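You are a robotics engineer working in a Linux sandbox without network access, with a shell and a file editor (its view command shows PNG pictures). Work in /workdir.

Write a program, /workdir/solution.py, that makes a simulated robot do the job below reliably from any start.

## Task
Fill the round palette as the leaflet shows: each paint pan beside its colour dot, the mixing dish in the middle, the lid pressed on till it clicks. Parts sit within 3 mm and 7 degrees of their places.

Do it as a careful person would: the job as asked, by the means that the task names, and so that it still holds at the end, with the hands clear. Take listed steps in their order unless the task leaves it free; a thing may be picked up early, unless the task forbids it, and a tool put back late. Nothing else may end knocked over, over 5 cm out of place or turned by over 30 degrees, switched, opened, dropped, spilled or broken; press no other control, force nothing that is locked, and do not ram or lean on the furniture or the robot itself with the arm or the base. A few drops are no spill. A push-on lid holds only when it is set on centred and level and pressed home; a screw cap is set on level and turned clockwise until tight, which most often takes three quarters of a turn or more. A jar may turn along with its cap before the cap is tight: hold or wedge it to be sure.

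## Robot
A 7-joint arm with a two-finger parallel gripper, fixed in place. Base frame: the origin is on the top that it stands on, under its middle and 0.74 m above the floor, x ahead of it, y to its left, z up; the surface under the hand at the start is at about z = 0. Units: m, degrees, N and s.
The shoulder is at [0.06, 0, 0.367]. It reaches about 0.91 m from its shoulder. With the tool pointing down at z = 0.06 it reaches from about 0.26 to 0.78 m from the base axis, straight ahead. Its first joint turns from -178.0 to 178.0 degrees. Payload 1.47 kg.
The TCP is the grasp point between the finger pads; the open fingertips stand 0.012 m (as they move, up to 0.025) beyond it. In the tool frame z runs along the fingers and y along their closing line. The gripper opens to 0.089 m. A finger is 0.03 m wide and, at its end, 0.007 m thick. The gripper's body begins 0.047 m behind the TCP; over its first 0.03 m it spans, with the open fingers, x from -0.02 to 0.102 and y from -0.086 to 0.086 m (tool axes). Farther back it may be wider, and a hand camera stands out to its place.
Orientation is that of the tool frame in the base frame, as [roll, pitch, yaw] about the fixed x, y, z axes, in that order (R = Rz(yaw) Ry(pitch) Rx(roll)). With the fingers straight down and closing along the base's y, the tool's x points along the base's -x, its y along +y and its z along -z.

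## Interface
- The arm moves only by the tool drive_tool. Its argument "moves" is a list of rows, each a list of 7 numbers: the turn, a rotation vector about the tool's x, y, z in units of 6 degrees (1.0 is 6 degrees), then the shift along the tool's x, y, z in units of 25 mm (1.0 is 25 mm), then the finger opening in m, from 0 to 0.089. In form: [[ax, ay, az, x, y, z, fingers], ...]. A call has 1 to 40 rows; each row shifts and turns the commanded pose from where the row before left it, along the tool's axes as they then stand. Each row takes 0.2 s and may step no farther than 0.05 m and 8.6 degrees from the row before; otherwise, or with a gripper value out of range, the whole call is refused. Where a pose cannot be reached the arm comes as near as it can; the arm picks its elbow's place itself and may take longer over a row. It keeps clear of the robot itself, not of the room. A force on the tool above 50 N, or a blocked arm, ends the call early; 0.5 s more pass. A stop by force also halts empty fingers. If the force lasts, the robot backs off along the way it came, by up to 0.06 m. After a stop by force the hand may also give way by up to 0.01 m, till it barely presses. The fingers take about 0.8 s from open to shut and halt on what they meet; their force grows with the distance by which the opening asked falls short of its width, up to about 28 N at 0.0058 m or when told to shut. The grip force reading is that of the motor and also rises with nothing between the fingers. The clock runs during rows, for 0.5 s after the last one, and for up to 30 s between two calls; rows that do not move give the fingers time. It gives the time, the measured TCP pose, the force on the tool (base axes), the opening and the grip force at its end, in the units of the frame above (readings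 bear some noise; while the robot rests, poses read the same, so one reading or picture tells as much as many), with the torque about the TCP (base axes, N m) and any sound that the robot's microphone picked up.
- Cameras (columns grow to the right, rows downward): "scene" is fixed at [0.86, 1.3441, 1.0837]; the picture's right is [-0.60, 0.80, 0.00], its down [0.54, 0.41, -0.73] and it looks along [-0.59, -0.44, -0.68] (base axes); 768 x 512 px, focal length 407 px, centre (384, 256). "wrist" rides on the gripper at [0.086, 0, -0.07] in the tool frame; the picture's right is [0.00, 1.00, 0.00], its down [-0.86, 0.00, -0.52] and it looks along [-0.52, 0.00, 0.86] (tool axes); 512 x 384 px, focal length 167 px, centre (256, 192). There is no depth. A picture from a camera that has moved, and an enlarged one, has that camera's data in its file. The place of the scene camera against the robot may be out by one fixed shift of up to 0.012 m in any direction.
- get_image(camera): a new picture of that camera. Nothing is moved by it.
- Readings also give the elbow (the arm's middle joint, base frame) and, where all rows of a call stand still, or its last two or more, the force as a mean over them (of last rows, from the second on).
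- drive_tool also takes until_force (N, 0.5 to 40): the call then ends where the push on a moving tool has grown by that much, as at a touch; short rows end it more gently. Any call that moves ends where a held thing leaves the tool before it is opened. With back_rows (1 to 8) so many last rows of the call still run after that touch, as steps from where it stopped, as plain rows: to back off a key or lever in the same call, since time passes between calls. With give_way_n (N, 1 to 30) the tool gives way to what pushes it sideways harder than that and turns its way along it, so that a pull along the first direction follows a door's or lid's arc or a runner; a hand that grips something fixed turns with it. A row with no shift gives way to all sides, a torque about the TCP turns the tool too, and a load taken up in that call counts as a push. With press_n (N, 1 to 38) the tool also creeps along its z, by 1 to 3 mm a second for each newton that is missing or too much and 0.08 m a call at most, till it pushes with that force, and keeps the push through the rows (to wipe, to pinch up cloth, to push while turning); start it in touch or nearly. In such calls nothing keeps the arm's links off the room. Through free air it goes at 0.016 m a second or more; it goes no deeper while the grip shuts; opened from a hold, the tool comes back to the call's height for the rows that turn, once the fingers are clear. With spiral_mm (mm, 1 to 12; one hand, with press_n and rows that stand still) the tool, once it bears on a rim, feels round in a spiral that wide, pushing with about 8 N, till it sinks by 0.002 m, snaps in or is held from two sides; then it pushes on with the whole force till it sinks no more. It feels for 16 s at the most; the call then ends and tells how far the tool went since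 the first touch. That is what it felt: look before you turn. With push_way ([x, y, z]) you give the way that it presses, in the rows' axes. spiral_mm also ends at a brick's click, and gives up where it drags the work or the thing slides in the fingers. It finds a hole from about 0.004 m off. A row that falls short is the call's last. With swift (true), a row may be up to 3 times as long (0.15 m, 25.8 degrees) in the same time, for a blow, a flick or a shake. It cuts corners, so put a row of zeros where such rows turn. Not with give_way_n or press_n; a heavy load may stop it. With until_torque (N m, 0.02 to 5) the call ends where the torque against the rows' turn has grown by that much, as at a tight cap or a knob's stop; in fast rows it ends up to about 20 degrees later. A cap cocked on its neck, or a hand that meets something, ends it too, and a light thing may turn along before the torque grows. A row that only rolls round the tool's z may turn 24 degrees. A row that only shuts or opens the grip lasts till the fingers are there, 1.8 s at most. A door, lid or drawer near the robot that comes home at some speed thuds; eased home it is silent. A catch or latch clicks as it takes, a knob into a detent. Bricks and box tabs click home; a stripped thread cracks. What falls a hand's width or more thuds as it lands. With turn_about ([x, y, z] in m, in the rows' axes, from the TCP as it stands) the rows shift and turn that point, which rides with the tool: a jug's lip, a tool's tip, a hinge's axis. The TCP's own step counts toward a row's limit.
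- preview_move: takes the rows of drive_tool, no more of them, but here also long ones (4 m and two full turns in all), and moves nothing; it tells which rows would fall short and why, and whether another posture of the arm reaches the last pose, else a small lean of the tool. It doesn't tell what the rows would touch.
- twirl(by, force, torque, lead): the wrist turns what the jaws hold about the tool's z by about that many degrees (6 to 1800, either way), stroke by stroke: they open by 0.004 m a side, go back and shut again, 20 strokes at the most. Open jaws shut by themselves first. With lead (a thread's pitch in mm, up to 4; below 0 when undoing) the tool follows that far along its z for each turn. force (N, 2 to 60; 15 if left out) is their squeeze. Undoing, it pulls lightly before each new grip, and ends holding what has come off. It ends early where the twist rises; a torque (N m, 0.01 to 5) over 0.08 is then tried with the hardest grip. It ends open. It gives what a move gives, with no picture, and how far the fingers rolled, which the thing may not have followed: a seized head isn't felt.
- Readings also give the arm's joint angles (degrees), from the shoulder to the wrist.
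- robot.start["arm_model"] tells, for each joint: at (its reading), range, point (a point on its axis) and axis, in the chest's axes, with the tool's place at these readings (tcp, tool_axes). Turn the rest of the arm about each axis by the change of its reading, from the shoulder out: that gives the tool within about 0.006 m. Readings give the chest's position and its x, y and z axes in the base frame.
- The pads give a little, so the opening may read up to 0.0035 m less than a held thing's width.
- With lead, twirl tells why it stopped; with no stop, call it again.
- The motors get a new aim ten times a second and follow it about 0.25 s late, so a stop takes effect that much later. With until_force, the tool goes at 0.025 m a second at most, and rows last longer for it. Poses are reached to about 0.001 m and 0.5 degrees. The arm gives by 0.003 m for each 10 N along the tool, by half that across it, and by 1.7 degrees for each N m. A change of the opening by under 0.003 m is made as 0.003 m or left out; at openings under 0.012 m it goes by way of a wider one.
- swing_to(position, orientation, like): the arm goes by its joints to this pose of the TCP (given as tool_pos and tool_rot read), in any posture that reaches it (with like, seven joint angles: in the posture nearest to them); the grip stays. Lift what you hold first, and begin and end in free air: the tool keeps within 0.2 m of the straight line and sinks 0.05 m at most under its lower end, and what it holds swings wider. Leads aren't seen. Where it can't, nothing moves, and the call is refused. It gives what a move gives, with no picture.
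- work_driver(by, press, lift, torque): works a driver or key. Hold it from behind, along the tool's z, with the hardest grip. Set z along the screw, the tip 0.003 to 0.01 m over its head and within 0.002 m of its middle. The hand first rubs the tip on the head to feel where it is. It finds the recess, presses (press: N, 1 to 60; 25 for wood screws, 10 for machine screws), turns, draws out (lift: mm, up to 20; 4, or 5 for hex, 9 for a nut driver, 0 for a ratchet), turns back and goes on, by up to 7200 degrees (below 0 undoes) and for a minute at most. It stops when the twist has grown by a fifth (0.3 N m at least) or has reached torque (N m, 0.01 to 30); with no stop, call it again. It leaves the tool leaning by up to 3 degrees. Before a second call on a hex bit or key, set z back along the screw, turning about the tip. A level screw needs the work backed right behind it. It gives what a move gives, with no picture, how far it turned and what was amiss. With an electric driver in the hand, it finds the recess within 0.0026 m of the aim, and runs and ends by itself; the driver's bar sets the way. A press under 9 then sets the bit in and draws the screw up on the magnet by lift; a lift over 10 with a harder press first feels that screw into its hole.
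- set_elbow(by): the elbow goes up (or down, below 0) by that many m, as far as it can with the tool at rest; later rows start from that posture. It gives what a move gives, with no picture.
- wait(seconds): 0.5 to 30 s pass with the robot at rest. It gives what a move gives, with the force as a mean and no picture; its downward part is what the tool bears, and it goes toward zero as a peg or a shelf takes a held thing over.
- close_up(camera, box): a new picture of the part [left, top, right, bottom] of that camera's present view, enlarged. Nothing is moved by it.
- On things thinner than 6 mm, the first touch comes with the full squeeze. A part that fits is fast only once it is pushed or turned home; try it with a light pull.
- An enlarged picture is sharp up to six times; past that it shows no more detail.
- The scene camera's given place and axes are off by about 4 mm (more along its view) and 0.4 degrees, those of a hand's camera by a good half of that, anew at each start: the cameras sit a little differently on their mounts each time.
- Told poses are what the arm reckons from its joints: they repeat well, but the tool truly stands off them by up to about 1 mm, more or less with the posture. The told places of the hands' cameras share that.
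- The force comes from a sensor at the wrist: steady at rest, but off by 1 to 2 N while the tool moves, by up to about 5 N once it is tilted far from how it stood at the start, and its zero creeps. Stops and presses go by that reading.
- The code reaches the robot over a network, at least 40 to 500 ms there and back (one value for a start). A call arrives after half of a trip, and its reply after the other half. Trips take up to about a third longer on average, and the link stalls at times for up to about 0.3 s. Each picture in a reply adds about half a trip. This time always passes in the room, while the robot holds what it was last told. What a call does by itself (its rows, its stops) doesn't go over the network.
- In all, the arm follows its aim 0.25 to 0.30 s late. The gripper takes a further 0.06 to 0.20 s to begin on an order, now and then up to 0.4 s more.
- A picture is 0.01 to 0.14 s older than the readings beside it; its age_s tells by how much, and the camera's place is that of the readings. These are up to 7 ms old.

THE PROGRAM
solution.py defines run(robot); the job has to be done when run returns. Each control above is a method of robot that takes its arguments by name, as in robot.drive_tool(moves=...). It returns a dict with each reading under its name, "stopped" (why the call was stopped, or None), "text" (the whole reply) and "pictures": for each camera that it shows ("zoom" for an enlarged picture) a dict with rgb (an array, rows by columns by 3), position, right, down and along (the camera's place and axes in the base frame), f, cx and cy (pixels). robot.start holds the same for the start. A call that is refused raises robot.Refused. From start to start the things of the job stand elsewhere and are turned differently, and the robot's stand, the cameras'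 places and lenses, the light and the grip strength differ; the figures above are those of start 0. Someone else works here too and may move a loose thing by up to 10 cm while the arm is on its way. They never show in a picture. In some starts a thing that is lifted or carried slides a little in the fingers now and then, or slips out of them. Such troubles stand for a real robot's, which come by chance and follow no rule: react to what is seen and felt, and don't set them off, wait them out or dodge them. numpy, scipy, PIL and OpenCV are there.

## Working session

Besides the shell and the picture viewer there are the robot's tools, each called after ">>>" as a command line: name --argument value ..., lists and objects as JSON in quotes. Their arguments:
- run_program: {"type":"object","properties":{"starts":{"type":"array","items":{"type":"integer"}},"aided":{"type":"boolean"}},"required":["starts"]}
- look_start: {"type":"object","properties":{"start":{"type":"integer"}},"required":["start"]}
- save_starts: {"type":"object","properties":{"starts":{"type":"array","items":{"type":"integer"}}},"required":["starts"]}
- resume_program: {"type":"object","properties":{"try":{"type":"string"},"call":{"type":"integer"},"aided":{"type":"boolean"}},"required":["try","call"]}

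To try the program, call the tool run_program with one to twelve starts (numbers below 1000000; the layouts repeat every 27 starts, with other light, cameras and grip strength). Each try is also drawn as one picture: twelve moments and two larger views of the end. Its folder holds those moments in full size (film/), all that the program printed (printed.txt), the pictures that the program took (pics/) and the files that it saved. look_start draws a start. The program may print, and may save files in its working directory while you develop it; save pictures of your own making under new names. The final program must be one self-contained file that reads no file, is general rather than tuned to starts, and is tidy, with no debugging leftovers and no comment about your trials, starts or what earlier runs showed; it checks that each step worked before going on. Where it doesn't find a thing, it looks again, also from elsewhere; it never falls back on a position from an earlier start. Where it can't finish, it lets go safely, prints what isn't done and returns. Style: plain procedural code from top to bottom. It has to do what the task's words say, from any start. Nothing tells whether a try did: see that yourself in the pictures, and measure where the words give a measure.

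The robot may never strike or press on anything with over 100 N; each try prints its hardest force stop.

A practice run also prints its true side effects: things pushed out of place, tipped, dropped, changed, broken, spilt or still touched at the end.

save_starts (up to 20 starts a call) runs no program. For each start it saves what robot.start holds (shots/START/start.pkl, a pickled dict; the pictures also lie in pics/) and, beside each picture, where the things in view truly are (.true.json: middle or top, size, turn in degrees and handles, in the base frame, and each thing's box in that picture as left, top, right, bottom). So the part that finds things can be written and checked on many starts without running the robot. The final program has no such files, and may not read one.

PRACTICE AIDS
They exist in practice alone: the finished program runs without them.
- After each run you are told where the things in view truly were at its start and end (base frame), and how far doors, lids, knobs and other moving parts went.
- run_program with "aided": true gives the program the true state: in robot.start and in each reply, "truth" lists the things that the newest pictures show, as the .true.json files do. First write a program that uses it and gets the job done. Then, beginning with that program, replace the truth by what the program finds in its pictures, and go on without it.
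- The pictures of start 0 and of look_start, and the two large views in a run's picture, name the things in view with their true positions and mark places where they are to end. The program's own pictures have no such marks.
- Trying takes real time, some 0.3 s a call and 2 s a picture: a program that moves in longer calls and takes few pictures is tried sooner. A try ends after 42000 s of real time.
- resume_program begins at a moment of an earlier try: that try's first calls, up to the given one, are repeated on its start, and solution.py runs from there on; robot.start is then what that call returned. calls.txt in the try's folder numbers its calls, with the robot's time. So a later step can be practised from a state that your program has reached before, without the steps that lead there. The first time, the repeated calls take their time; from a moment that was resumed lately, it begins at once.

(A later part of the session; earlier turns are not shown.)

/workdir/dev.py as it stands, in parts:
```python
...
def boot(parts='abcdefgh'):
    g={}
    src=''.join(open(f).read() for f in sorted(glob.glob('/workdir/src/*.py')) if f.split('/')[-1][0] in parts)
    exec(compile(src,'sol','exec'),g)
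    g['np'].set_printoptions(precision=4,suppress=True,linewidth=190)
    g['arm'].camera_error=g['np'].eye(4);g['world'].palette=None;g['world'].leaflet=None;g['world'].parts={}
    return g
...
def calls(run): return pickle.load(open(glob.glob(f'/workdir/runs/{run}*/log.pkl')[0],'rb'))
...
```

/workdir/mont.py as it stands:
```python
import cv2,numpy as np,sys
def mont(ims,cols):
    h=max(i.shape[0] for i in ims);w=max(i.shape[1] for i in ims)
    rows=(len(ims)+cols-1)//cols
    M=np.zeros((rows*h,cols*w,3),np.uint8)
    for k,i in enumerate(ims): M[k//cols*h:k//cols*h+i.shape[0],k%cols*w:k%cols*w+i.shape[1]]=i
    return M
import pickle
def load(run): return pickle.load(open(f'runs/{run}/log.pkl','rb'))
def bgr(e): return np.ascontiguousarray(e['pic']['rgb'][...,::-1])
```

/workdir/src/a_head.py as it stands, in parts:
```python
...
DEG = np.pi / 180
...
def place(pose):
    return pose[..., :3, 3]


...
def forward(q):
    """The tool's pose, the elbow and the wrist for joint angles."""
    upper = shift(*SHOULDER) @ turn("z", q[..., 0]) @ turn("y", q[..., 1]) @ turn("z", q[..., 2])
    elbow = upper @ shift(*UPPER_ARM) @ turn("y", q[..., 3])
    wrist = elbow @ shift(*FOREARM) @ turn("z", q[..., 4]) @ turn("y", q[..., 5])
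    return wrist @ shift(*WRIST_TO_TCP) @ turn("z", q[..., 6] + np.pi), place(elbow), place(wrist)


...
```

View /workdir/m1.png

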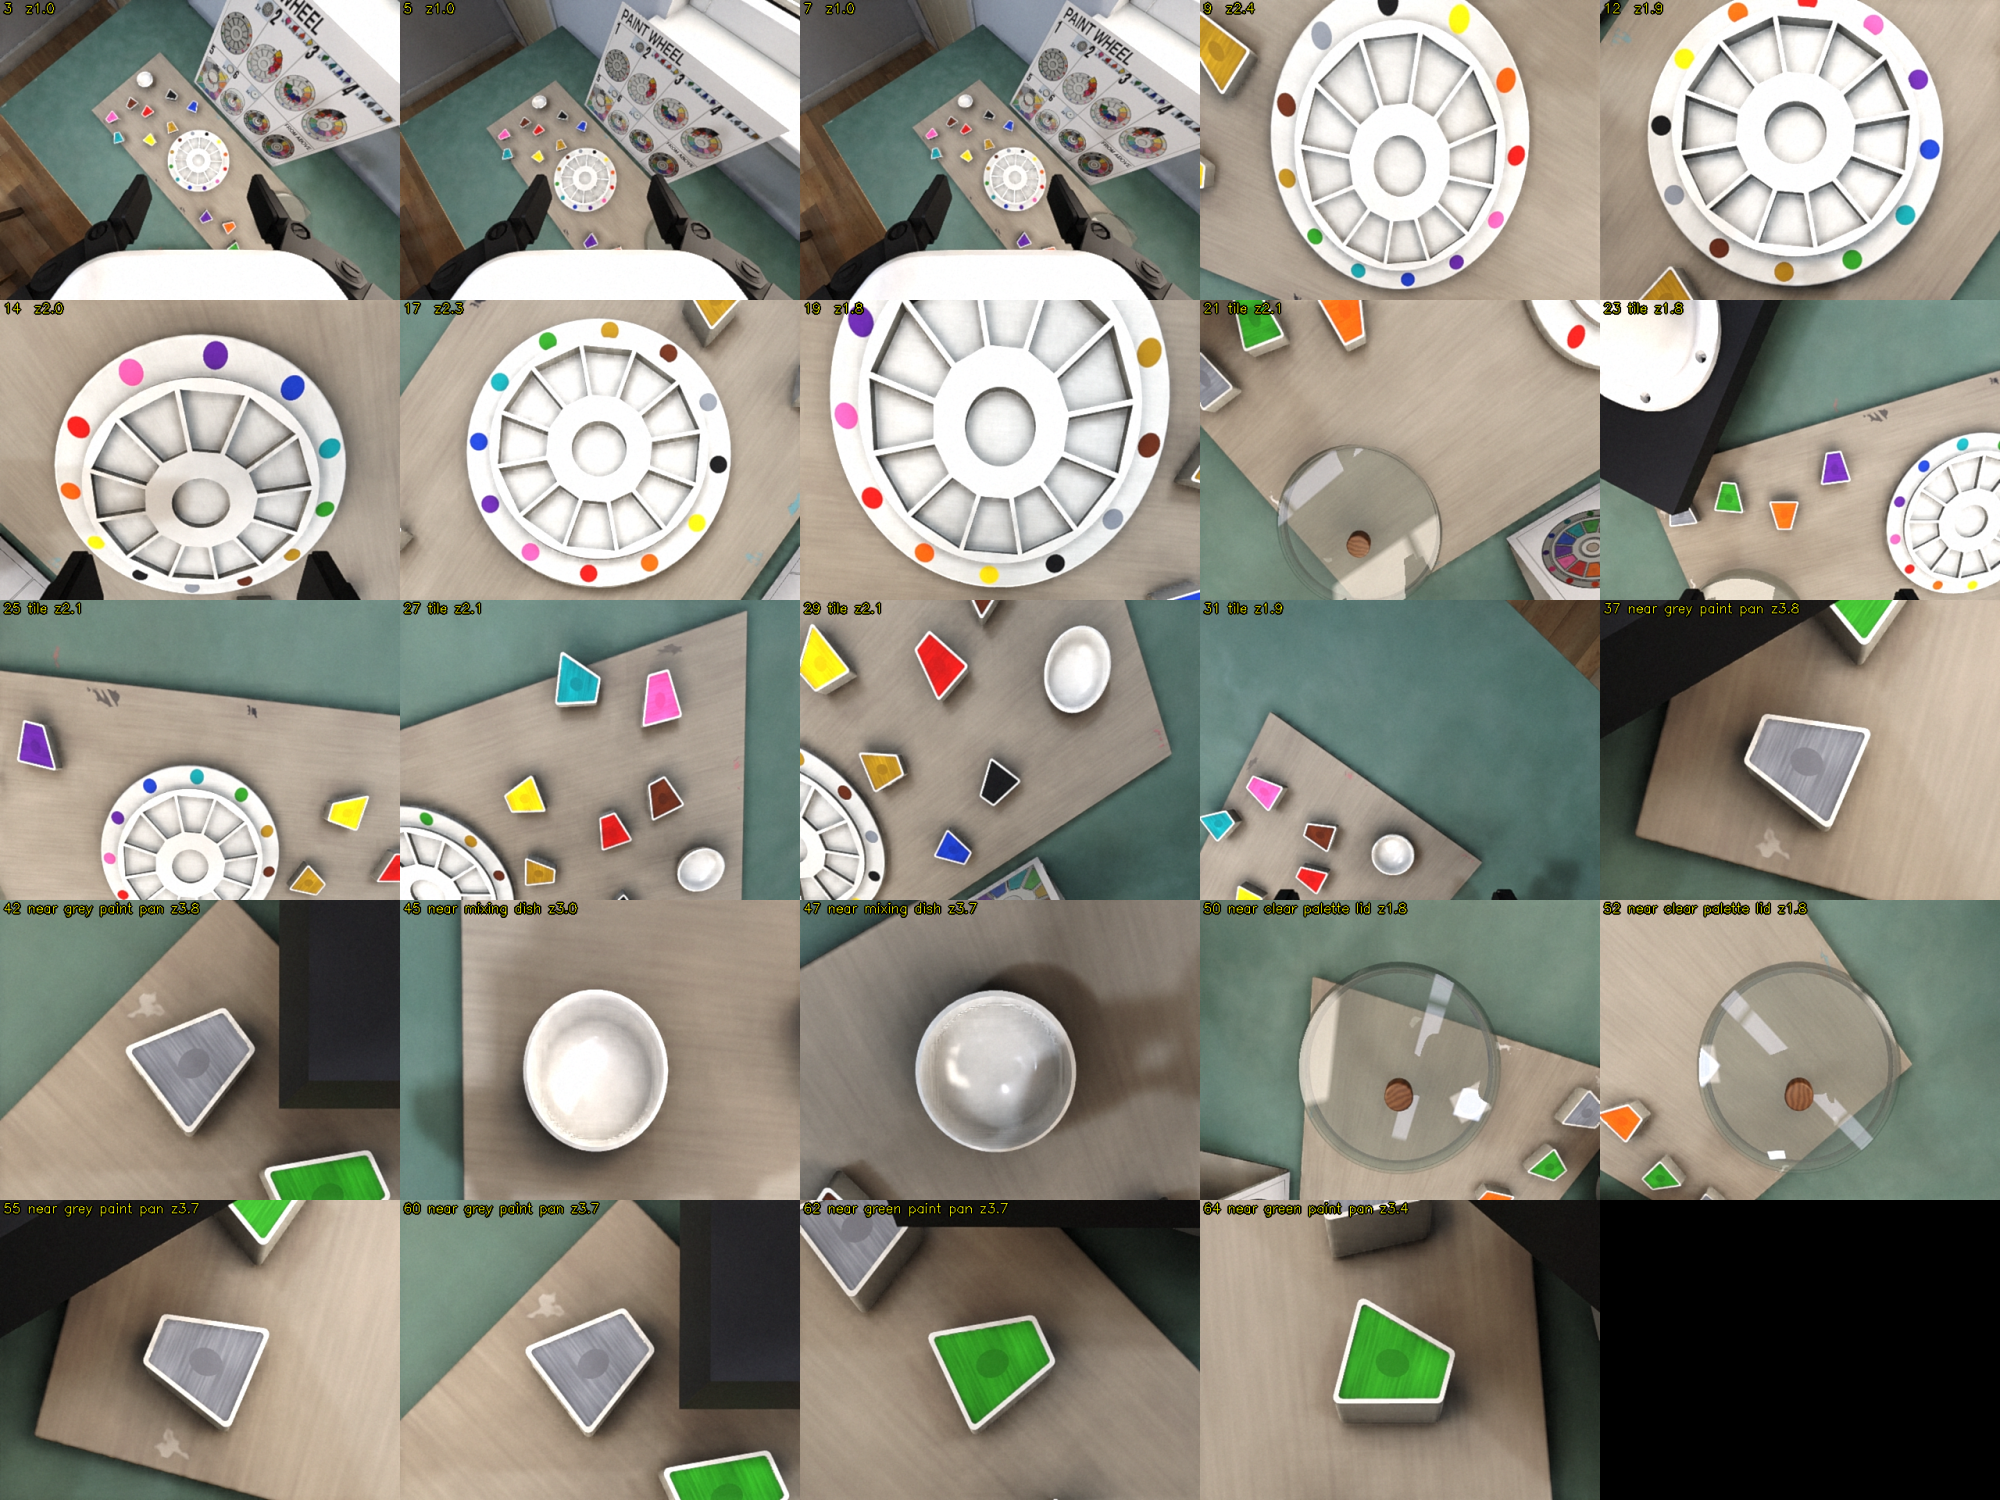

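```bash
cd /workdir && python3 - <<'EOF'
from dev import *
L=calls('011_start23')
for i,e in enumerate(L):
    if 'refused' in e:
        for k in range(i-3,i+4):
            print(k,L[k]['name'],L[k].get('refused'),np.round(L[k]['kw'].get('like',0)),np.round(L[k]['kw'].get('position',0),3),np.round(L[k]['kw'].get('orientation',0)),L[k].get('r',{}).get('joint angles'))
d=[float(np.abs(np.array(e['kw']['like'])-e['r']['joint angles']).max().round(1)) for e in L if e['name']=='swing_to' and 'r' in e];print(d)
print(L[-1]['r'])
EOF
```

```text
21 close_up None 0 0 0 None
22 swing_to None [ -67.  -15.    0.  146.    0.   50. -147.] [ 0.203 -0.33   0.253] [180.   0.  80.] [-63.3, -15.3, -3.0, 145.7, -1.3, 49.7, -145.5]
23 close_up None 0 0 0 None
24 swing_to it found no way there; nothing moved [ -67.  -41.   -5.  166.    4.   68. -153.] [ 0.143 -0.175  0.234] [180. -15.  80.] None
25 swing_to None [-16. -28.   7. 160.  -5.  61. 153.] [ 0.287 -0.063  0.223] [ 180.  -15. -160.] [-17.6, -27.9, 8.7, 159.7, -4.0, 61.2, 151.9]
26 close_up None 0 0 0 None
27 swing_to None [ 23. -21.   3. 152.  -9.  61. 150.] [0.32  0.093 0.234] [-180.  -15. -120.] [22.7, -20.2, 3.4, 152.2, -8.7, 61.0, 150.7]
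[0.5, 0.2, 0.8, 1.3, 1.3, 3.3, 1.0, 0.4, 0.7, 0.5, 7.5, 1.5, 3.6, 1.8, 0.6, 0.7, 0.2, 0.1, 1.1, 1.3, 2.7, 9.6, 8.5, 3.3, 2.2, 0.4, 0.7, 0.9, 1.5, 1.0, 1.3, 1.7, 1.5, 2.0, 0.7, 1.6, 1.7, 3.2, 10.7, 11.3]
{'stopped': None, 'text': '3.00 times; it has an f, cx and cy of its own', '3.00 times; it has an f, cx and cy of its own': ''}
```

>>> run_program --starts '[0,9,10,12,13,20,5,8]' --aided true

```text
start 0: the program ran to its end; ended at 119 s after 77 calls; force stops 0; side effects: none; picture: runs/012_start0/film.png
truly, at the start (base frame, m): yellow paint pan middle [0.316, 0.147, 0.014], turned -10.0 degrees; orange paint pan middle [0.188, -0.086, 0.018], turned 61.0 degrees; red paint pan middle [0.532, 0.139, 0.018], turned -130.0 degrees; pink paint pan middle [0.535, 0.305, 0.018], turned 161.0 degrees; purple paint pan middle [0.21, 0.022, 0.018], turned -55.0 degrees; blue paint pan middle [0.538, -0.004, 0.018], turned -132.0 degrees; teal paint pan middle [0.46, 0.188, 0.018], turned -85.0 degrees; gold paint pan middle [0.49, 0.087, 0.018], turned 35.0 degrees; brown paint pan middle [0.585, 0.183, 0.018], turned -147.0 degrees; black paint pan middle [0.605, 0.093, 0.018], turned 49.0 degrees; mixing dish middle [0.677, 0.226, 0.016], turned 159.0 degrees; clear palette lid middle [0.225, -0.26, 0.033], turned -135.0 degrees; leaflet middle [0.55, -0.272, 0.133], turned -137.0 degrees; round palette middle [0.373, -0.048, 0.018], turned -135.0 degrees; palette board middle [0.373, -0.048, 0.005], turned -135.0 degrees
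truly, at the end (base frame, m): yellow paint pan middle [0.316, 0.147, 0.014], turned -10.0 degrees; orange paint pan middle [0.188, -0.086, 0.018], turned 61.0 degrees; red paint pan middle [0.532, 0.139, 0.018], turned -130.0 degrees; pink paint pan middle [0.535, 0.305, 0.018], turned 161.0 degrees; purple paint pan middle [0.21, 0.022, 0.018], turned -55.0 degrees; blue paint pan middle [0.538, -0.004, 0.018], turned -132.0 degrees; teal paint pan middle [0.46, 0.188, 0.018], turned -85.0 degrees; green paint pan middle [0.09, -0.175, 0.018], turned -155.0 degrees; gold paint pan middle [0.49, 0.087, 0.018], turned 35.0 degrees; brown paint pan middle [0.585, 0.183, 0.018], turned -147.0 degrees; grey paint pan middle [0.045, -0.221, 0.018], turned -143.0 degrees; black paint pan middle [0.605, 0.093, 0.018], turned 49.0 degrees; mixing dish middle [0.677, 0.226, 0.016], turned 159.0 degrees; clear palette lid middle [0.225, -0.26, 0.033], turned -135.0 degrees; round palette middle [0.373, -0.048, 0.018], turned -135.0 degrees; palette board middle [0.373, -0.048, 0.005], turned -135.0 degrees
truly, parts that move: window handle turns from 0 (shut) to 90 (open) degrees: 0 at the start, 0 to 0 on the way, 0 at the end
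leaflet [ 0.4775 -0.1965  0.    ] -136.376794659484 59.534061372829235 0.22456303044804266 [0.55, -0.272, 0.133] -137.0
pal [ 0.3735 -0.047   0.0214] -44.78527583085446 [0.373, -0.048, 0.018] cam [ 0.348   0.0759  2.2459 -0.3124 -1.0101 -2.7949]
REFUSED swing_to it found no way there; nothing moved
calls 78 pics 27 robot time 118.9 real 64

start 9: the program ran to its end; ended at 101 s after 67 calls; force stops 0; side effects: none; picture: runs/012_start9/film.png
truly, at the start (base frame, m): yellow paint pan middle [0.475, 0.188, 0.018], turned -38.0 degrees; orange paint pan middle [0.255, -0.043, 0.018], turned -132.0 degrees; red paint pan middle [0.63, 0.208, 0.018], turned -29.0 degrees; pink paint pan middle [0.664, 0.382, 0.013], turned -158.0 degrees; purple paint pan middle [0.241, 0.215, 0.009], turned -95.0 degrees; blue paint pan middle [0.619, 0.051, 0.018], turned -75.0 degrees; teal paint pan middle [0.574, 0.284, 0.018], turned -97.0 degrees; green paint pan middle [0.161, -0.105, 0.018], turned -155.0 degrees; gold paint pan middle [0.548, 0.128, 0.018], turned -29.0 degrees; brown paint pan middle [0.665, 0.302, 0.018], turned -34.0 degrees; black paint pan middle [0.752, 0.089, 0.016], turned 156.0 degrees; mixing dish middle [0.818, 0.221, 0.017], turned -165.0 degrees; clear palette lid middle [0.296, -0.19, 0.033], turned -135.0 degrees; round palette middle [0.444, 0.023, 0.018], turned -135.0 degrees; palette board middle [0.444, 0.023, 0.005], turned -135.0 degrees; leaflet middle [0.644, -0.18, 0.133], turned -136.0 degrees
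truly, at the end (base frame, m): yellow paint pan middle [0.475, 0.188, 0.018], turned -38.0 degrees; orange paint pan middle [0.255, -0.043, 0.018], turned -132.0 degrees; red paint pan middle [0.63, 0.208, 0.018], turned -29.0 degrees; pink paint pan middle [0.664, 0.382, 0.013], turned -158.0 degrees; purple paint pan middle [0.241, 0.215, 0.009], turned -95.0 degrees; blue paint pan middle [0.619, 0.051, 0.018], turned -75.0 degrees; teal paint pan middle [0.574, 0.284, 0.018], turned -97.0 degrees; green paint pan middle [0.161, -0.105, 0.018], turned -155.0 degrees; gold paint pan middle [0.548, 0.128, 0.018], turned -29.0 degrees; brown paint pan middle [0.665, 0.302, 0.018], turned -34.0 degrees; black paint pan middle [0.752, 0.089, 0.016], turned 156.0 degrees; mixing dish middle [0.818, 0.221, 0.017], turned -165.0 degrees; clear palette lid middle [0.296, -0.19, 0.033], turned -135.0 degrees; round palette middle [0.444, 0.023, 0.018], turned -135.0 degrees; palette board middle [0.444, 0.023, 0.005], turned -135.0 degrees; leaflet middle [0.644, -0.18, 0.133], turned -136.0 degrees
leaflet [ 0.58   -0.1047  0.    ] -136.25187223430316 59.8258374067741 0.22193154484578154 [0.644, -0.18, 0.133] -136.0
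pal [0.444  0.0227 0.0214] -44.90341840962278 [0.444, 0.023, 0.018] cam [ 1.0826 -0.1216 -2.6328 -2.5942  1.3054 -2.7488]
calls 68 pics 27 robot time 100.9 real 55

start 10: the program ran to its end; ended at 2 s after 2 calls; force stops 0; side effects: none; picture: runs/012_start10/film.png
truly, at the start (base frame, m): yellow paint pan middle [0.505, -0.177, 0.018], turned 129.0 degrees; orange paint pan middle [0.105, -0.188, 0.018], turned 160.0 degrees; red paint pan middle [0.56, -0.306, 0.018], turned -174.0 degrees; pink paint pan middle [0.677, -0.172, 0.018], turned -131.0 degrees; purple paint pan middle [0.232, -0.125, 0.015], turned 75.0 degrees; blue paint pan middle [0.507, -0.399, 0.018], turned 168.0 degrees; teal paint pan middle [0.575, -0.223, 0.018], turned 134.0 degrees; green paint pan middle [0.04, -0.188, 0.018], turned 160.0 degrees; gold paint pan middle [0.494, -0.258, 0.018], turned -4.0 degrees; brown paint pan middle [0.734, -0.258, 0.016], turned -111.0 degrees; grey paint pan middle [-0.025, -0.188, 0.018], turned 172.0 degrees; black paint pan middle [0.632, -0.447, 0.018], turned -46.0 degrees; mixing dish middle [0.737, -0.465, 0.016], turned 85.0 degrees; clear palette lid middle [0.075, -0.343, 0.033], turned 180.0 degrees; round palette middle [0.33, -0.298, 0.018], turned -180.0 degrees; palette board middle [0.33, -0.298, 0.005], turned -180.0 degrees
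truly, at the end (base frame, m): yellow paint pan middle [0.505, -0.177, 0.018], turned 129.0 degrees; orange paint pan middle [0.105, -0.188, 0.018], turned 160.0 degrees; red paint pan middle [0.56, -0.306, 0.018], turned -174.0 degrees; pink paint pan middle [0.677, -0.172, 0.018], turned -131.0 degrees; purple paint pan middle [0.232, -0.125, 0.015], turned 75.0 degrees; blue paint pan middle [0.507, -0.399, 0.018], turned 168.0 degrees; teal paint pan middle [0.575, -0.223, 0.018], turned 134.0 degrees; green paint pan middle [0.04, -0.188, 0.018], turned 160.0 degrees; gold paint pan middle [0.494, -0.258, 0.018], turned -4.0 degrees; brown paint pan middle [0.734, -0.258, 0.016], turned -111.0 degrees; grey paint pan middle [-0.025, -0.188, 0.018], turned 172.0 degrees; black paint pan middle [0.632, -0.447, 0.018], turned -46.0 degrees; mixing dish middle [0.737, -0.465, 0.016], turned 85.0 degrees; clear palette lid middle [0.075, -0.343, 0.033], turned 180.0 degrees; round palette middle [0.33, -0.298, 0.018], turned -180.0 degrees; palette board middle [0.33, -0.298, 0.005], turned -180.0 degrees
REFUSED swing_to it found no way there; nothing moved
Traceback (most recent call last):
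  File "solution.py", line 381, in swing
    note(arm.robot.swing_to(position=place(aim).tolist(), like=(q / DEG).tolist(),
         ~~~~~~~~~~~~~~~~~~^^^^^^^^^^^^^^^^^^^^^^^^^^^^^^^^^^^^^^^^^^^^^^^^^^^^^^^
  File "solution.py", line 736, in call
    try: r=f(**kw)
           ~^^^^^^
Refused: it found no way there; nothing moved

During handling of the above exception, another exception occurred:

Traceback (most recent call last):
  File "solution.py", line 744, in run
    try: _run(_Proxy(robot))
         ~~~~^^^^^^^^^^^^^^^
  File "solution.py", line 700, in run
    find_palette_and_leaflet()
    ~~~~~~~~~~~~~~~~~~~~~~~~^^
  File "solution.py", line 665, in find_palette_and_leaflet
    world.palette = spot_palette(overview(bearing))
                                 ~~~~~~~~^^^^^^^^^
  File "solution.py", line 656, in overview
    swing(shift(*SHOULDER[:2], TALLEST + 0.08) @ turn("z", bearing) @ shift(out, aside) @ downward(0.0, pitch))
    ~~~~~^^^^^^^^^^^^^^^^^^^^^^^^^^^^^^^^^^^^^^^^^^^^^^^^^^^^^^^^^^^^^^^^^^^^^^^^^^^^^^^^^^^^^^^^^^^^^^^^^^^^^^
  File "solution.py", line 384, in swing
    raise Trouble(f"the arm refuses the swing: {refusal}")
<run_path>.Trouble: the arm refuses the swing: it found no way there; nothing moved

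calls 3 pics 1 robot time 1.3 real 1

start 12: the program ran to its end; ended at 128 s after 70 calls; force stops 0; side effects: none; picture: runs/012_start12/film.png
truly, at the start (base frame, m): yellow paint pan middle [0.221, 0.401, 0.018], turned -51.0 degrees; orange paint pan middle [0.235, 0.022, 0.018], turned 178.0 degrees; red paint pan middle [0.263, 0.472, 0.018], turned 124.0 degrees; pink paint pan middle [0.174, 0.555, 0.018], turned -95.0 degrees; blue paint pan middle [0.421, 0.385, 0.018], turned 65.0 degrees; teal paint pan middle [0.163, 0.468, 0.018], turned -158.0 degrees; gold paint pan middle [0.312, 0.399, 0.018], turned -180.0 degrees; brown paint pan middle [0.302, 0.542, 0.018], turned 60.0 degrees; black paint pan middle [0.389, 0.49, 0.018], turned 128.0 degrees; mixing dish middle [0.444, 0.583, 0.02], turned -142.0 degrees; clear palette lid middle [0.389, -0.1, 0.033], turned 86.0 degrees
truly, at the end (base frame, m): yellow paint pan middle [0.221, 0.401, 0.018], turned -51.0 degrees; orange paint pan middle [0.235, 0.022, 0.018], turned 178.0 degrees; red paint pan middle [0.263, 0.472, 0.018], turned 124.0 degrees; pink paint pan middle [0.174, 0.555, 0.018], turned -95.0 degrees; purple paint pan middle [0.156, 0.082, 0.018], turned 93.0 degrees; blue paint pan middle [0.421, 0.385, 0.018], turned 65.0 degrees; teal paint pan middle [0.163, 0.468, 0.018], turned -158.0 degrees; green paint pan middle [0.188, -0.06, 0.018], turned -110.0 degrees; gold paint pan middle [0.312, 0.399, 0.018], turned -180.0 degrees; brown paint pan middle [0.302, 0.542, 0.018], turned 60.0 degrees; grey paint pan middle [0.188, -0.125, 0.018], turned -98.0 degrees; black paint pan middle [0.389, 0.49, 0.018], turned 128.0 degrees; mixing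 dish middle [0.444, 0.583, 0.02], turned -142.0 degrees; clear palette lid middle [0.389, -0.1, 0.033], turned 86.0 degrees; round palette middle [0.298, 0.23, 0.018], turned -90.0 degrees; palette board middle [0.298, 0.23, 0.005], turned -90.0 degrees
truly, parts that move: window handle turns from 0 (shut) to 90 (open) degrees: 0 at the start, 0 to 0 on the way, 0 at the end
leaflet [0.4689 0.238  0.    ] -89.94188927459037 59.82962111127305 0.23341999291239804 [0.573, 0.23, 0.133] -90.0
pal [0.298  0.2301 0.0213] -0.06196150605109886 [0.298, 0.23, 0.018] cam [ 0.8589 -2.0409  1.8417  0.5268 -3.5678 -3.7067]
calls 71 pics 25 robot time 126.8 real 67

start 13: the program ran to its end; ended at 7 s after 7 calls; force stops 0; side effects: none; picture: runs/012_start13/film.png
truly, at the start (base frame, m): yellow paint pan middle [0.221, -0.42, 0.018], turned 23.0 degrees; orange paint pan middle [-0.024, -0.226, 0.018], turned 102.0 degrees; red paint pan middle [0.21, -0.603, 0.018], turned 140.0 degrees; pink paint pan middle [0.417, -0.41, 0.009], turned -80.0 degrees; purple paint pan middle [0.096, -0.263, 0.014], turned -69.0 degrees; blue paint pan middle [0.066, -0.612, 0.018], turned -113.0 degrees; teal paint pan middle [0.252, -0.508, 0.018], turned 106.0 degrees; green paint pan middle [-0.105, -0.161, 0.018], turned 115.0 degrees; gold paint pan middle [0.187, -0.529, 0.018], turned 24.0 degrees; brown paint pan middle [0.267, -0.66, 0.018], turned 160.0 degrees; grey paint pan middle [-0.151, -0.115, 0.018], turned 127.0 degrees; black paint pan middle [0.15, -0.663, 0.018], turned 150.0 degrees; mixing dish middle [0.238, -0.742, 0.02], turned 26.0 degrees; clear palette lid middle [-0.19, -0.296, 0.033], turned 135.0 degrees; leaflet middle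 [-0.149, -0.679, 0.133], turned 135.0 degrees; round palette middle [0.023, -0.444, 0.018], turned 135.0 degrees
truly, at the end (base frame, m): yellow paint pan middle [0.221, -0.42, 0.018], turned 23.0 degrees; orange paint pan middle [-0.024, -0.226, 0.018], turned 102.0 degrees; red paint pan middle [0.21, -0.603, 0.018], turned 140.0 degrees; pink paint pan middle [0.417, -0.41, 0.009], turned -80.0 degrees; purple paint pan middle [0.096, -0.263, 0.014], turned -69.0 degrees; blue paint pan middle [0.066, -0.612, 0.018], turned -113.0 degrees; teal paint pan middle [0.252, -0.508, 0.018], turned 106.0 degrees; green paint pan middle [-0.105, -0.161, 0.018], turned 115.0 degrees; gold paint pan middle [0.187, -0.529, 0.018], turned 24.0 degrees; brown paint pan middle [0.267, -0.66, 0.018], turned 160.0 degrees; grey paint pan middle [-0.151, -0.115, 0.018], turned 127.0 degrees; black paint pan middle [0.15, -0.663, 0.018], turned 150.0 degrees; mixing dish middle [0.238, -0.742, 0.02], turned 26.0 degrees; clear palette lid middle [-0.19, -0.296, 0.033], turned 135.0 degrees; round palette middle [0.023, -0.444, 0.018], turned 135.0 degrees; palette board middle [0.023, -0.444, 0.005], turned 135.0 degrees
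REFUSED swing_to it found no way there; nothing moved
Traceback (most recent call last):
  File "solution.py", line 381, in swing
    note(arm.robot.swing_to(position=place(aim).tolist(), like=(q / DEG).tolist(),
         ~~~~~~~~~~~~~~~~~~^^^^^^^^^^^^^^^^^^^^^^^^^^^^^^^^^^^^^^^^^^^^^^^^^^^^^^^
  File "solution.py", line 736, in call
    try: r=f(**kw)
           ~^^^^^^
Refused: it found no way there; nothing moved

During handling of the above exception, another exception occurred:

Traceback (most recent call last):
  File "solution.py", line 744, in run
    try: _run(_Proxy(robot))
         ~~~~^^^^^^^^^^^^^^^
  File "solution.py", line 700, in run
    find_palette_and_leaflet()
    ~~~~~~~~~~~~~~~~~~~~~~~~^^
  File "solution.py", line 672, in find_palette_and_leaflet
    pair = [overview(bearing + swerve * DEG, pitch * DEG, aside) for aside in (-0.05, 0.05)]
            ~~~~~~~~^^^^^^^^^^^^^^^^^^^^^^^^^^^^^^^^^^^^^^^^^^^^
  File "solution.py", line 656, in overview
    swing(shift(*SHOULDER[:2], TALLEST + 0.08) @ turn("z", bearing) @ shift(out, aside) @ downward(0.0, pitch))
    ~~~~~^^^^^^^^^^^^^^^^^^^^^^^^^^^^^^^^^^^^^^^^^^^^^^^^^^^^^^^^^^^^^^^^^^^^^^^^^^^^^^^^^^^^^^^^^^^^^^^^^^^^^^
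  File "solution.py", line 384, in swing
    raise Trouble(f"the arm refuses the swing: {refusal}")
<run_path>.Trouble: the arm refuses the swing: it found no way there; nothing moved

calls 8 pics 3 robot time 6.7 real 4

start 20: the program ran to its end; ended at 1 s after 2 calls; force stops 0; side effects: none; picture: runs/012_start20/film.png
truly, at the start (base frame, m): yellow paint pan middle [0.509, -0.21, 0.018], turned -83.0 degrees; orange paint pan middle [0.105, -0.188, 0.018], turned 160.0 degrees; red paint pan middle [0.595, -0.302, 0.018], turned -59.0 degrees; pink paint pan middle [0.689, -0.137, 0.018], turned 45.0 degrees; purple paint pan middle [0.235, -0.142, 0.018], turned -65.0 degrees; blue paint pan middle [0.485, -0.372, 0.018], turned -38.0 degrees; teal paint pan middle [0.575, -0.193, 0.018], turned -168.0 degrees; green paint pan middle [0.04, -0.188, 0.018], turned 160.0 degrees; gold paint pan middle [0.511, -0.263, 0.018], turned -175.0 degrees; brown paint pan middle [0.744, -0.402, 0.009], turned -2.0 degrees; grey paint pan middle [-0.025, -0.188, 0.018], turned 172.0 degrees; black paint pan middle [0.566, -0.378, 0.018], turned -73.0 degrees; mixing dish middle [0.663, -0.416, 0.02], turned -149.0 degrees; clear palette lid middle [0.075, -0.343, 0.033], turned 180.0 degrees; round palette middle [0.33, -0.298, 0.018], turned -180.0 degrees; palette board middle [0.33, -0.298, 0.005], turned -180.0 degrees
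truly, at the end (base frame, m): yellow paint pan middle [0.509, -0.21, 0.018], turned -83.0 degrees; orange paint pan middle [0.105, -0.188, 0.018], turned 160.0 degrees; red paint pan middle [0.595, -0.302, 0.018], turned -59.0 degrees; pink paint pan middle [0.689, -0.137, 0.018], turned 45.0 degrees; purple paint pan middle [0.235, -0.142, 0.018], turned -65.0 degrees; blue paint pan middle [0.485, -0.372, 0.018], turned -38.0 degrees; teal paint pan middle [0.575, -0.193, 0.018], turned -168.0 degrees; green paint pan middle [0.04, -0.188, 0.018], turned 160.0 degrees; gold paint pan middle [0.511, -0.263, 0.018], turned -175.0 degrees; brown paint pan middle [0.744, -0.402, 0.009], turned -2.0 degrees; grey paint pan middle [-0.025, -0.188, 0.018], turned 172.0 degrees; black paint pan middle [0.566, -0.378, 0.018], turned -73.0 degrees; mixing dish middle [0.663, -0.416, 0.02], turned -149.0 degrees; clear palette lid middle [0.075, -0.343, 0.033], turned 180.0 degrees; round palette middle [0.33, -0.298, 0.018], turned -180.0 degrees; palette board middle [0.33, -0.298, 0.005], turned -180.0 degrees
REFUSED swing_to it found no way there; nothing moved
Traceback (most recent call last):
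  File "solution.py", line 381, in swing
    note(arm.robot.swing_to(position=place(aim).tolist(), like=(q / DEG).tolist(),
         ~~~~~~~~~~~~~~~~~~^^^^^^^^^^^^^^^^^^^^^^^^^^^^^^^^^^^^^^^^^^^^^^^^^^^^^^^
  File "solution.py", line 736, in call
    try: r=f(**kw)
           ~^^^^^^
Refused: it found no way there; nothing moved

During handling of the above exception, another exception occurred:

Traceback (most recent call last):
  File "solution.py", line 744, in run
    try: _run(_Proxy(robot))
         ~~~~^^^^^^^^^^^^^^^
  File "solution.py", line 700, in run
    find_palette_and_leaflet()
    ~~~~~~~~~~~~~~~~~~~~~~~~^^
  File "solution.py", line 665, in find_palette_and_leaflet
    world.palette = spot_palette(overview(bearing))
                                 ~~~~~~~~^^^^^^^^^
  File "solution.py", line 656, in overview
    swing(shift(*SHOULDER[:2], TALLEST + 0.08) @ turn("z", bearing) @ shift(out, aside) @ downward(0.0, pitch))
    ~~~~~^^^^^^^^^^^^^^^^^^^^^^^^^^^^^^^^^^^^^^^^^^^^^^^^^^^^^^^^^^^^^^^^^^^^^^^^^^^^^^^^^^^^^^^^^^^^^^^^^^^^^^
  File "solution.py", line 384, in swing
    raise Trouble(f"the arm refuses the swing: {refusal}")
<run_path>.Trouble: the arm refuses the swing: it found no way there; nothing moved

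calls 3 pics 1 robot time 1.0 real 1

start 5: the program ran to its end; ended at 10 s after 8 calls; force stops 0; side effects: none; picture: runs/012_start5/film.png
truly, at the start (base frame, m): yellow paint pan middle [0.421, 0.218, 0.018], turned 75.0 degrees; orange paint pan middle [0.207, -0.059, 0.018], turned -155.0 degrees; red paint pan middle [0.588, 0.22, 0.018], turned 55.0 degrees; pink paint pan middle [0.572, 0.439, 0.009], turned 144.0 degrees; purple paint pan middle [0.257, -0.009, 0.018], turned -143.0 degrees; blue paint pan middle [0.607, 0.093, 0.018], turned -120.0 degrees; teal paint pan middle [0.514, 0.398, 0.009], turned 166.0 degrees; green paint pan middle [0.161, -0.105, 0.018], turned -155.0 degrees; gold paint pan middle [0.547, 0.153, 0.018], turned -130.0 degrees; brown paint pan middle [0.711, 0.288, 0.018], turned -156.0 degrees; grey paint pan middle [0.115, -0.151, 0.018], turned -143.0 degrees; black paint pan middle [0.663, 0.15, 0.018], turned -120.0 degrees; mixing dish middle [0.727, 0.199, 0.02], turned -135.0 degrees; clear palette lid middle [0.296, -0.19, 0.033], turned -135.0 degrees
truly, at the end (base frame, m): yellow paint pan middle [0.421, 0.218, 0.018], turned 75.0 degrees; orange paint pan middle [0.207, -0.059, 0.018], turned -155.0 degrees; red paint pan middle [0.588, 0.22, 0.018], turned 55.0 degrees; pink paint pan middle [0.572, 0.439, 0.009], turned 144.0 degrees; purple paint pan middle [0.257, -0.009, 0.018], turned -143.0 degrees; blue paint pan middle [0.607, 0.093, 0.018], turned -120.0 degrees; teal paint pan middle [0.514, 0.398, 0.009], turned 166.0 degrees; green paint pan middle [0.161, -0.105, 0.018], turned -155.0 degrees; gold paint pan middle [0.547, 0.153, 0.018], turned -130.0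 degrees; brown paint pan middle [0.711, 0.288, 0.018], turned -156.0 degrees; grey paint pan middle [0.115, -0.151, 0.018], turned -143.0 degrees; black paint pan middle [0.663, 0.15, 0.018], turned -120.0 degrees; mixing dish middle [0.727, 0.199, 0.02], turned -135.0 degrees; clear palette lid middle [0.296, -0.19, 0.033], turned -135.0 degrees; round palette middle [0.444, 0.023, 0.018], turned -135.0 degrees; palette board middle [0.444, 0.023, 0.005], turned -135.0 degrees
Traceback (most recent call last):
  File "solution.py", line 744, in run
    try: _run(_Proxy(robot))
         ~~~~^^^^^^^^^^^^^^^
  File "solution.py", line 701, in run
    L=world.leaflet;print('leaflet',place(L.pose),heading(L.pose)/DEG,L.slope/DEG,L.half_width,_TRUTH['leaflet']['centre'],_TRUTH['leaflet']['yaw'])
                                                                                               ~~~~~~^^^^^^^^^^^
KeyError: 'leaflet'

calls 9 pics 4 robot time 10.1 real 6

start 8: the program ran to its end; ended at 2 s after 2 calls; force stops 0; side effects: none; picture: runs/012_start8/film.png
truly, at the start (base frame, m): yellow paint pan middle [0.479, -0.145, 0.018], turned 141.0 degrees; orange paint pan middle [0.105, -0.188, 0.018], turned 160.0 degrees; red paint pan middle [0.632, -0.306, 0.018], turned -17.0 degrees; pink paint pan middle [0.693, -0.171, 0.018], turned -131.0 degrees; purple paint pan middle [0.227, -0.123, 0.014], turned 0.0 degrees; blue paint pan middle [0.476, -0.415, 0.018], turned -74.0 degrees; teal paint pan middle [0.575, -0.171, 0.018], turned -24.0 degrees; green paint pan middle [0.04, -0.188, 0.018], turned 160.0 degrees; gold paint pan middle [0.495, -0.278, 0.018], turned -175.0 degrees; brown paint pan middle [0.718, -0.269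, 0.018], turned -147.0 degrees; grey paint pan middle [-0.025, -0.188, 0.018], turned 172.0 degrees; black paint pan middle [0.566, -0.352, 0.018], turned -162.0 degrees; mixing dish middle [0.662, -0.439, 0.02], turned -131.0 degrees; clear palette lid middle [0.075, -0.343, 0.033], turned -180.0 degrees; leaflet middle [0.316, -0.579, 0.133], turned 179.0 degrees; round palette middle [0.33, -0.298, 0.018], turned -180.0 degrees
truly, at the end (base frame, m): yellow paint pan middle [0.479, -0.145, 0.018], turned 141.0 degrees; orange paint pan middle [0.105, -0.188, 0.018], turned 160.0 degrees; red paint pan middle [0.632, -0.306, 0.018], turned -17.0 degrees; pink paint pan middle [0.693, -0.171, 0.018], turned -131.0 degrees; purple paint pan middle [0.227, -0.123, 0.014], turned 0.0 degrees; blue paint pan middle [0.476, -0.415, 0.018], turned -74.0 degrees; teal paint pan middle [0.575, -0.171, 0.018], turned -24.0 degrees; green paint pan middle [0.04, -0.188, 0.018], turned 160.0 degrees; gold paint pan middle [0.495, -0.278, 0.018], turned -175.0 degrees; brown paint pan middle [0.718, -0.269, 0.018], turned -147.0 degrees; grey paint pan middle [-0.025, -0.188, 0.018], turned 172.0 degrees; black paint pan middle [0.566, -0.352, 0.018], turned -162.0 degrees; mixing dish middle [0.662, -0.439, 0.02], turned -131.0 degrees; clear palette lid middle [0.075, -0.343, 0.033], turned -180.0 degrees; leaflet middle [0.316, -0.579, 0.133], turned 179.0 degrees; round palette middle [0.33, -0.298, 0.018], turned -180.0 degrees
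REFUSED swing_to it found no way there; nothing moved
Traceback (most recent call last):
  File "solution.py", line 381, in swing
    note(arm.robot.swing_to(position=place(aim).tolist(), like=(q / DEG).tolist(),
         ~~~~~~~~~~~~~~~~~~^^^^^^^^^^^^^^^^^^^^^^^^^^^^^^^^^^^^^^^^^^^^^^^^^^^^^^^
  File "solution.py", line 736, in call
    try: r=f(**kw)
           ~^^^^^^
Refused: it found no way there; nothing moved

During handling of the above exception, another exception occurred:

Traceback (most recent call last):
  File "solution.py", line 744, in run
    try: _run(_Proxy(robot))
         ~~~~^^^^^^^^^^^^^^^
  File "solution.py", line 700, in run
    find_palette_and_leaflet()
    ~~~~~~~~~~~~~~~~~~~~~~~~^^
  File "solution.py", line 665, in find_palette_and_leaflet
    world.palette = spot_palette(overview(bearing))
                                 ~~~~~~~~^^^^^^^^^
  File "solution.py", line 656, in overview
    swing(shift(*SHOULDER[:2], TALLEST + 0.08) @ turn("z", bearing) @ shift(out, aside) @ downward(0.0, pitch))
    ~~~~~^^^^^^^^^^^^^^^^^^^^^^^^^^^^^^^^^^^^^^^^^^^^^^^^^^^^^^^^^^^^^^^^^^^^^^^^^^^^^^^^^^^^^^^^^^^^^^^^^^^^^^
  File "solution.py", line 384, in swing
    raise Trouble(f"the arm refuses the swing: {refusal}")
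<run_path>.Trouble: the arm refuses the swing: it found no way there; nothing moved

calls 3 pics 1 robot time 1.2 real 1
```

```bash
cd /workdir && python3 - <<'EOF'
from dev import *
globals().update(boot())
for run in ('012_start0','012_start10','012_start13','012_start20','012_start8','012_start9','012_start12'):
    L=calls(run);q=None
    for i,e in enumerate(L):
        if e['name']=='swing_to' and ('refused' in e or i<4):
            like=np.array(e['kw']['like']);P=place(forward(np.linspace(q,like,20)*DEG)[0])
            print(run,i,'REF' if 'refused' in e else 'ok ',np.round(q),np.round(like),'z',P[0,2].round(3),P[:,2].min().round(3),P[:,2].max().round(3),P[-1].round(3))
        if 'joint angles' in e.get('r',{}): q=np.array(e['r']['joint angles'])
print([e['r']['text'] for e in L if e['name']=='swing_to'][3])
EOF
```

```text
012_start0 2 ok  [-27.   1.   0. 111.   0.  69. 153.] [-18. -24.   0. 138.   0.  49.  77.] z 0.36 0.36 0.377 [ 0.461 -0.127  0.377]
012_start0 3 ok  [-18. -24.   1. 138.   0.  49.  77.] [ -8. -49.   0. 165.   0.  29.   0.] z 0.377 0.36 0.377 [ 0.416 -0.051  0.36 ]
012_start0 25 REF [ -64.  -15.   -3.  146.   -1.   50. -146.] [ -67.  -41.   -5.  166.    4.   68. -153.] z 0.254 0.234 0.254 [ 0.143 -0.175  0.234]
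012_start10 2 REF [-71. -21.   4. 133.   2.  69. 112.] [-48. -49.   0. 165.   0.  29.   0.] z 0.36 0.358 0.36 [ 0.301 -0.267  0.36 ]
012_start13 2 ok  [-114.    3.   -4.  108.    0.   69.   62.] [-104.  -23.   -2.  136.    0.   49.   31.] z 0.361 0.361 0.379 [-0.06  -0.409  0.379]
012_start13 3 ok  [-104.  -23.   -2.  137.    0.   49.   31.] [-95. -49.   0. 165.   0.  29.   0.] z 0.379 0.36 0.379 [ 0.03  -0.359  0.36 ]
012_start13 7 REF [-103.  -52.    1.  172.   21.   16.  -26.] [-86. -52.  -2. 172. -23.  17.  27.] z 0.36 0.36 0.36 [ 0.082 -0.363  0.36 ]
012_start20 2 REF [-47.  -5.   2. 117.   0.  68. 135.] [-48. -49.   0. 165.   0.  29.   0.] z 0.36 0.36 0.371 [ 0.299 -0.269  0.36 ]
012_start8 2 REF [-77.  -9.   2. 121.   0.  68. 104.] [-48. -49.   0. 165.   0.  29.   0.] z 0.36 0.36 0.367 [ 0.299 -0.269  0.36 ]
012_start9 2 ok  [  88.  -32.  -60.  124.  -29.   75. -140.] [ 46. -41. -30. 145. -14.  52. -70.] z 0.36 0.36 0.386 [0.424 0.098 0.386]
012_start9 3 ok  [ 45. -40. -29. 145. -14.  52. -70.] [  3. -49.   0. 165.   0.  29.   0.] z 0.387 0.36 0.387 [0.419 0.022 0.36 ]
012_start12 2 ok  [ 96.   7.   8. 104.  -1.  70. -76.] [ 70. -21.   4. 134.  -0.  49. -38.] z 0.359 0.359 0.383 [0.184 0.418 0.383]
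012_start12 3 ok  [ 69. -21.   4. 134.  -0.  49. -38.] [ 44. -49.   0. 165.   0.  29.   0.] z 0.382 0.36 0.382 [0.32  0.249 0.36 ]
time: 11.9
tool_pos: [0.2834, 0.2869, 0.3594]
tool_rot: [180.0, -45.0, 44.4]
wrist_force: [-1.2, 0.1, 0.3]
moment: [-0.02, -0.11, -0.09]
opening: 0.0888
grasp_force: 0.1
joint angles: [52.6, -51.6, -1.2, 171.6, -21.6, 16.2, 25.5]
elbow: [-0.059, -0.157, 0.59]
chest position: [0.0001, 0.0002, 0.367]
chest axes: [[1.0, 0.0, 0.0], [0.0, 1.0, 0.0], [0.0, 0.0, 1.0]]
```

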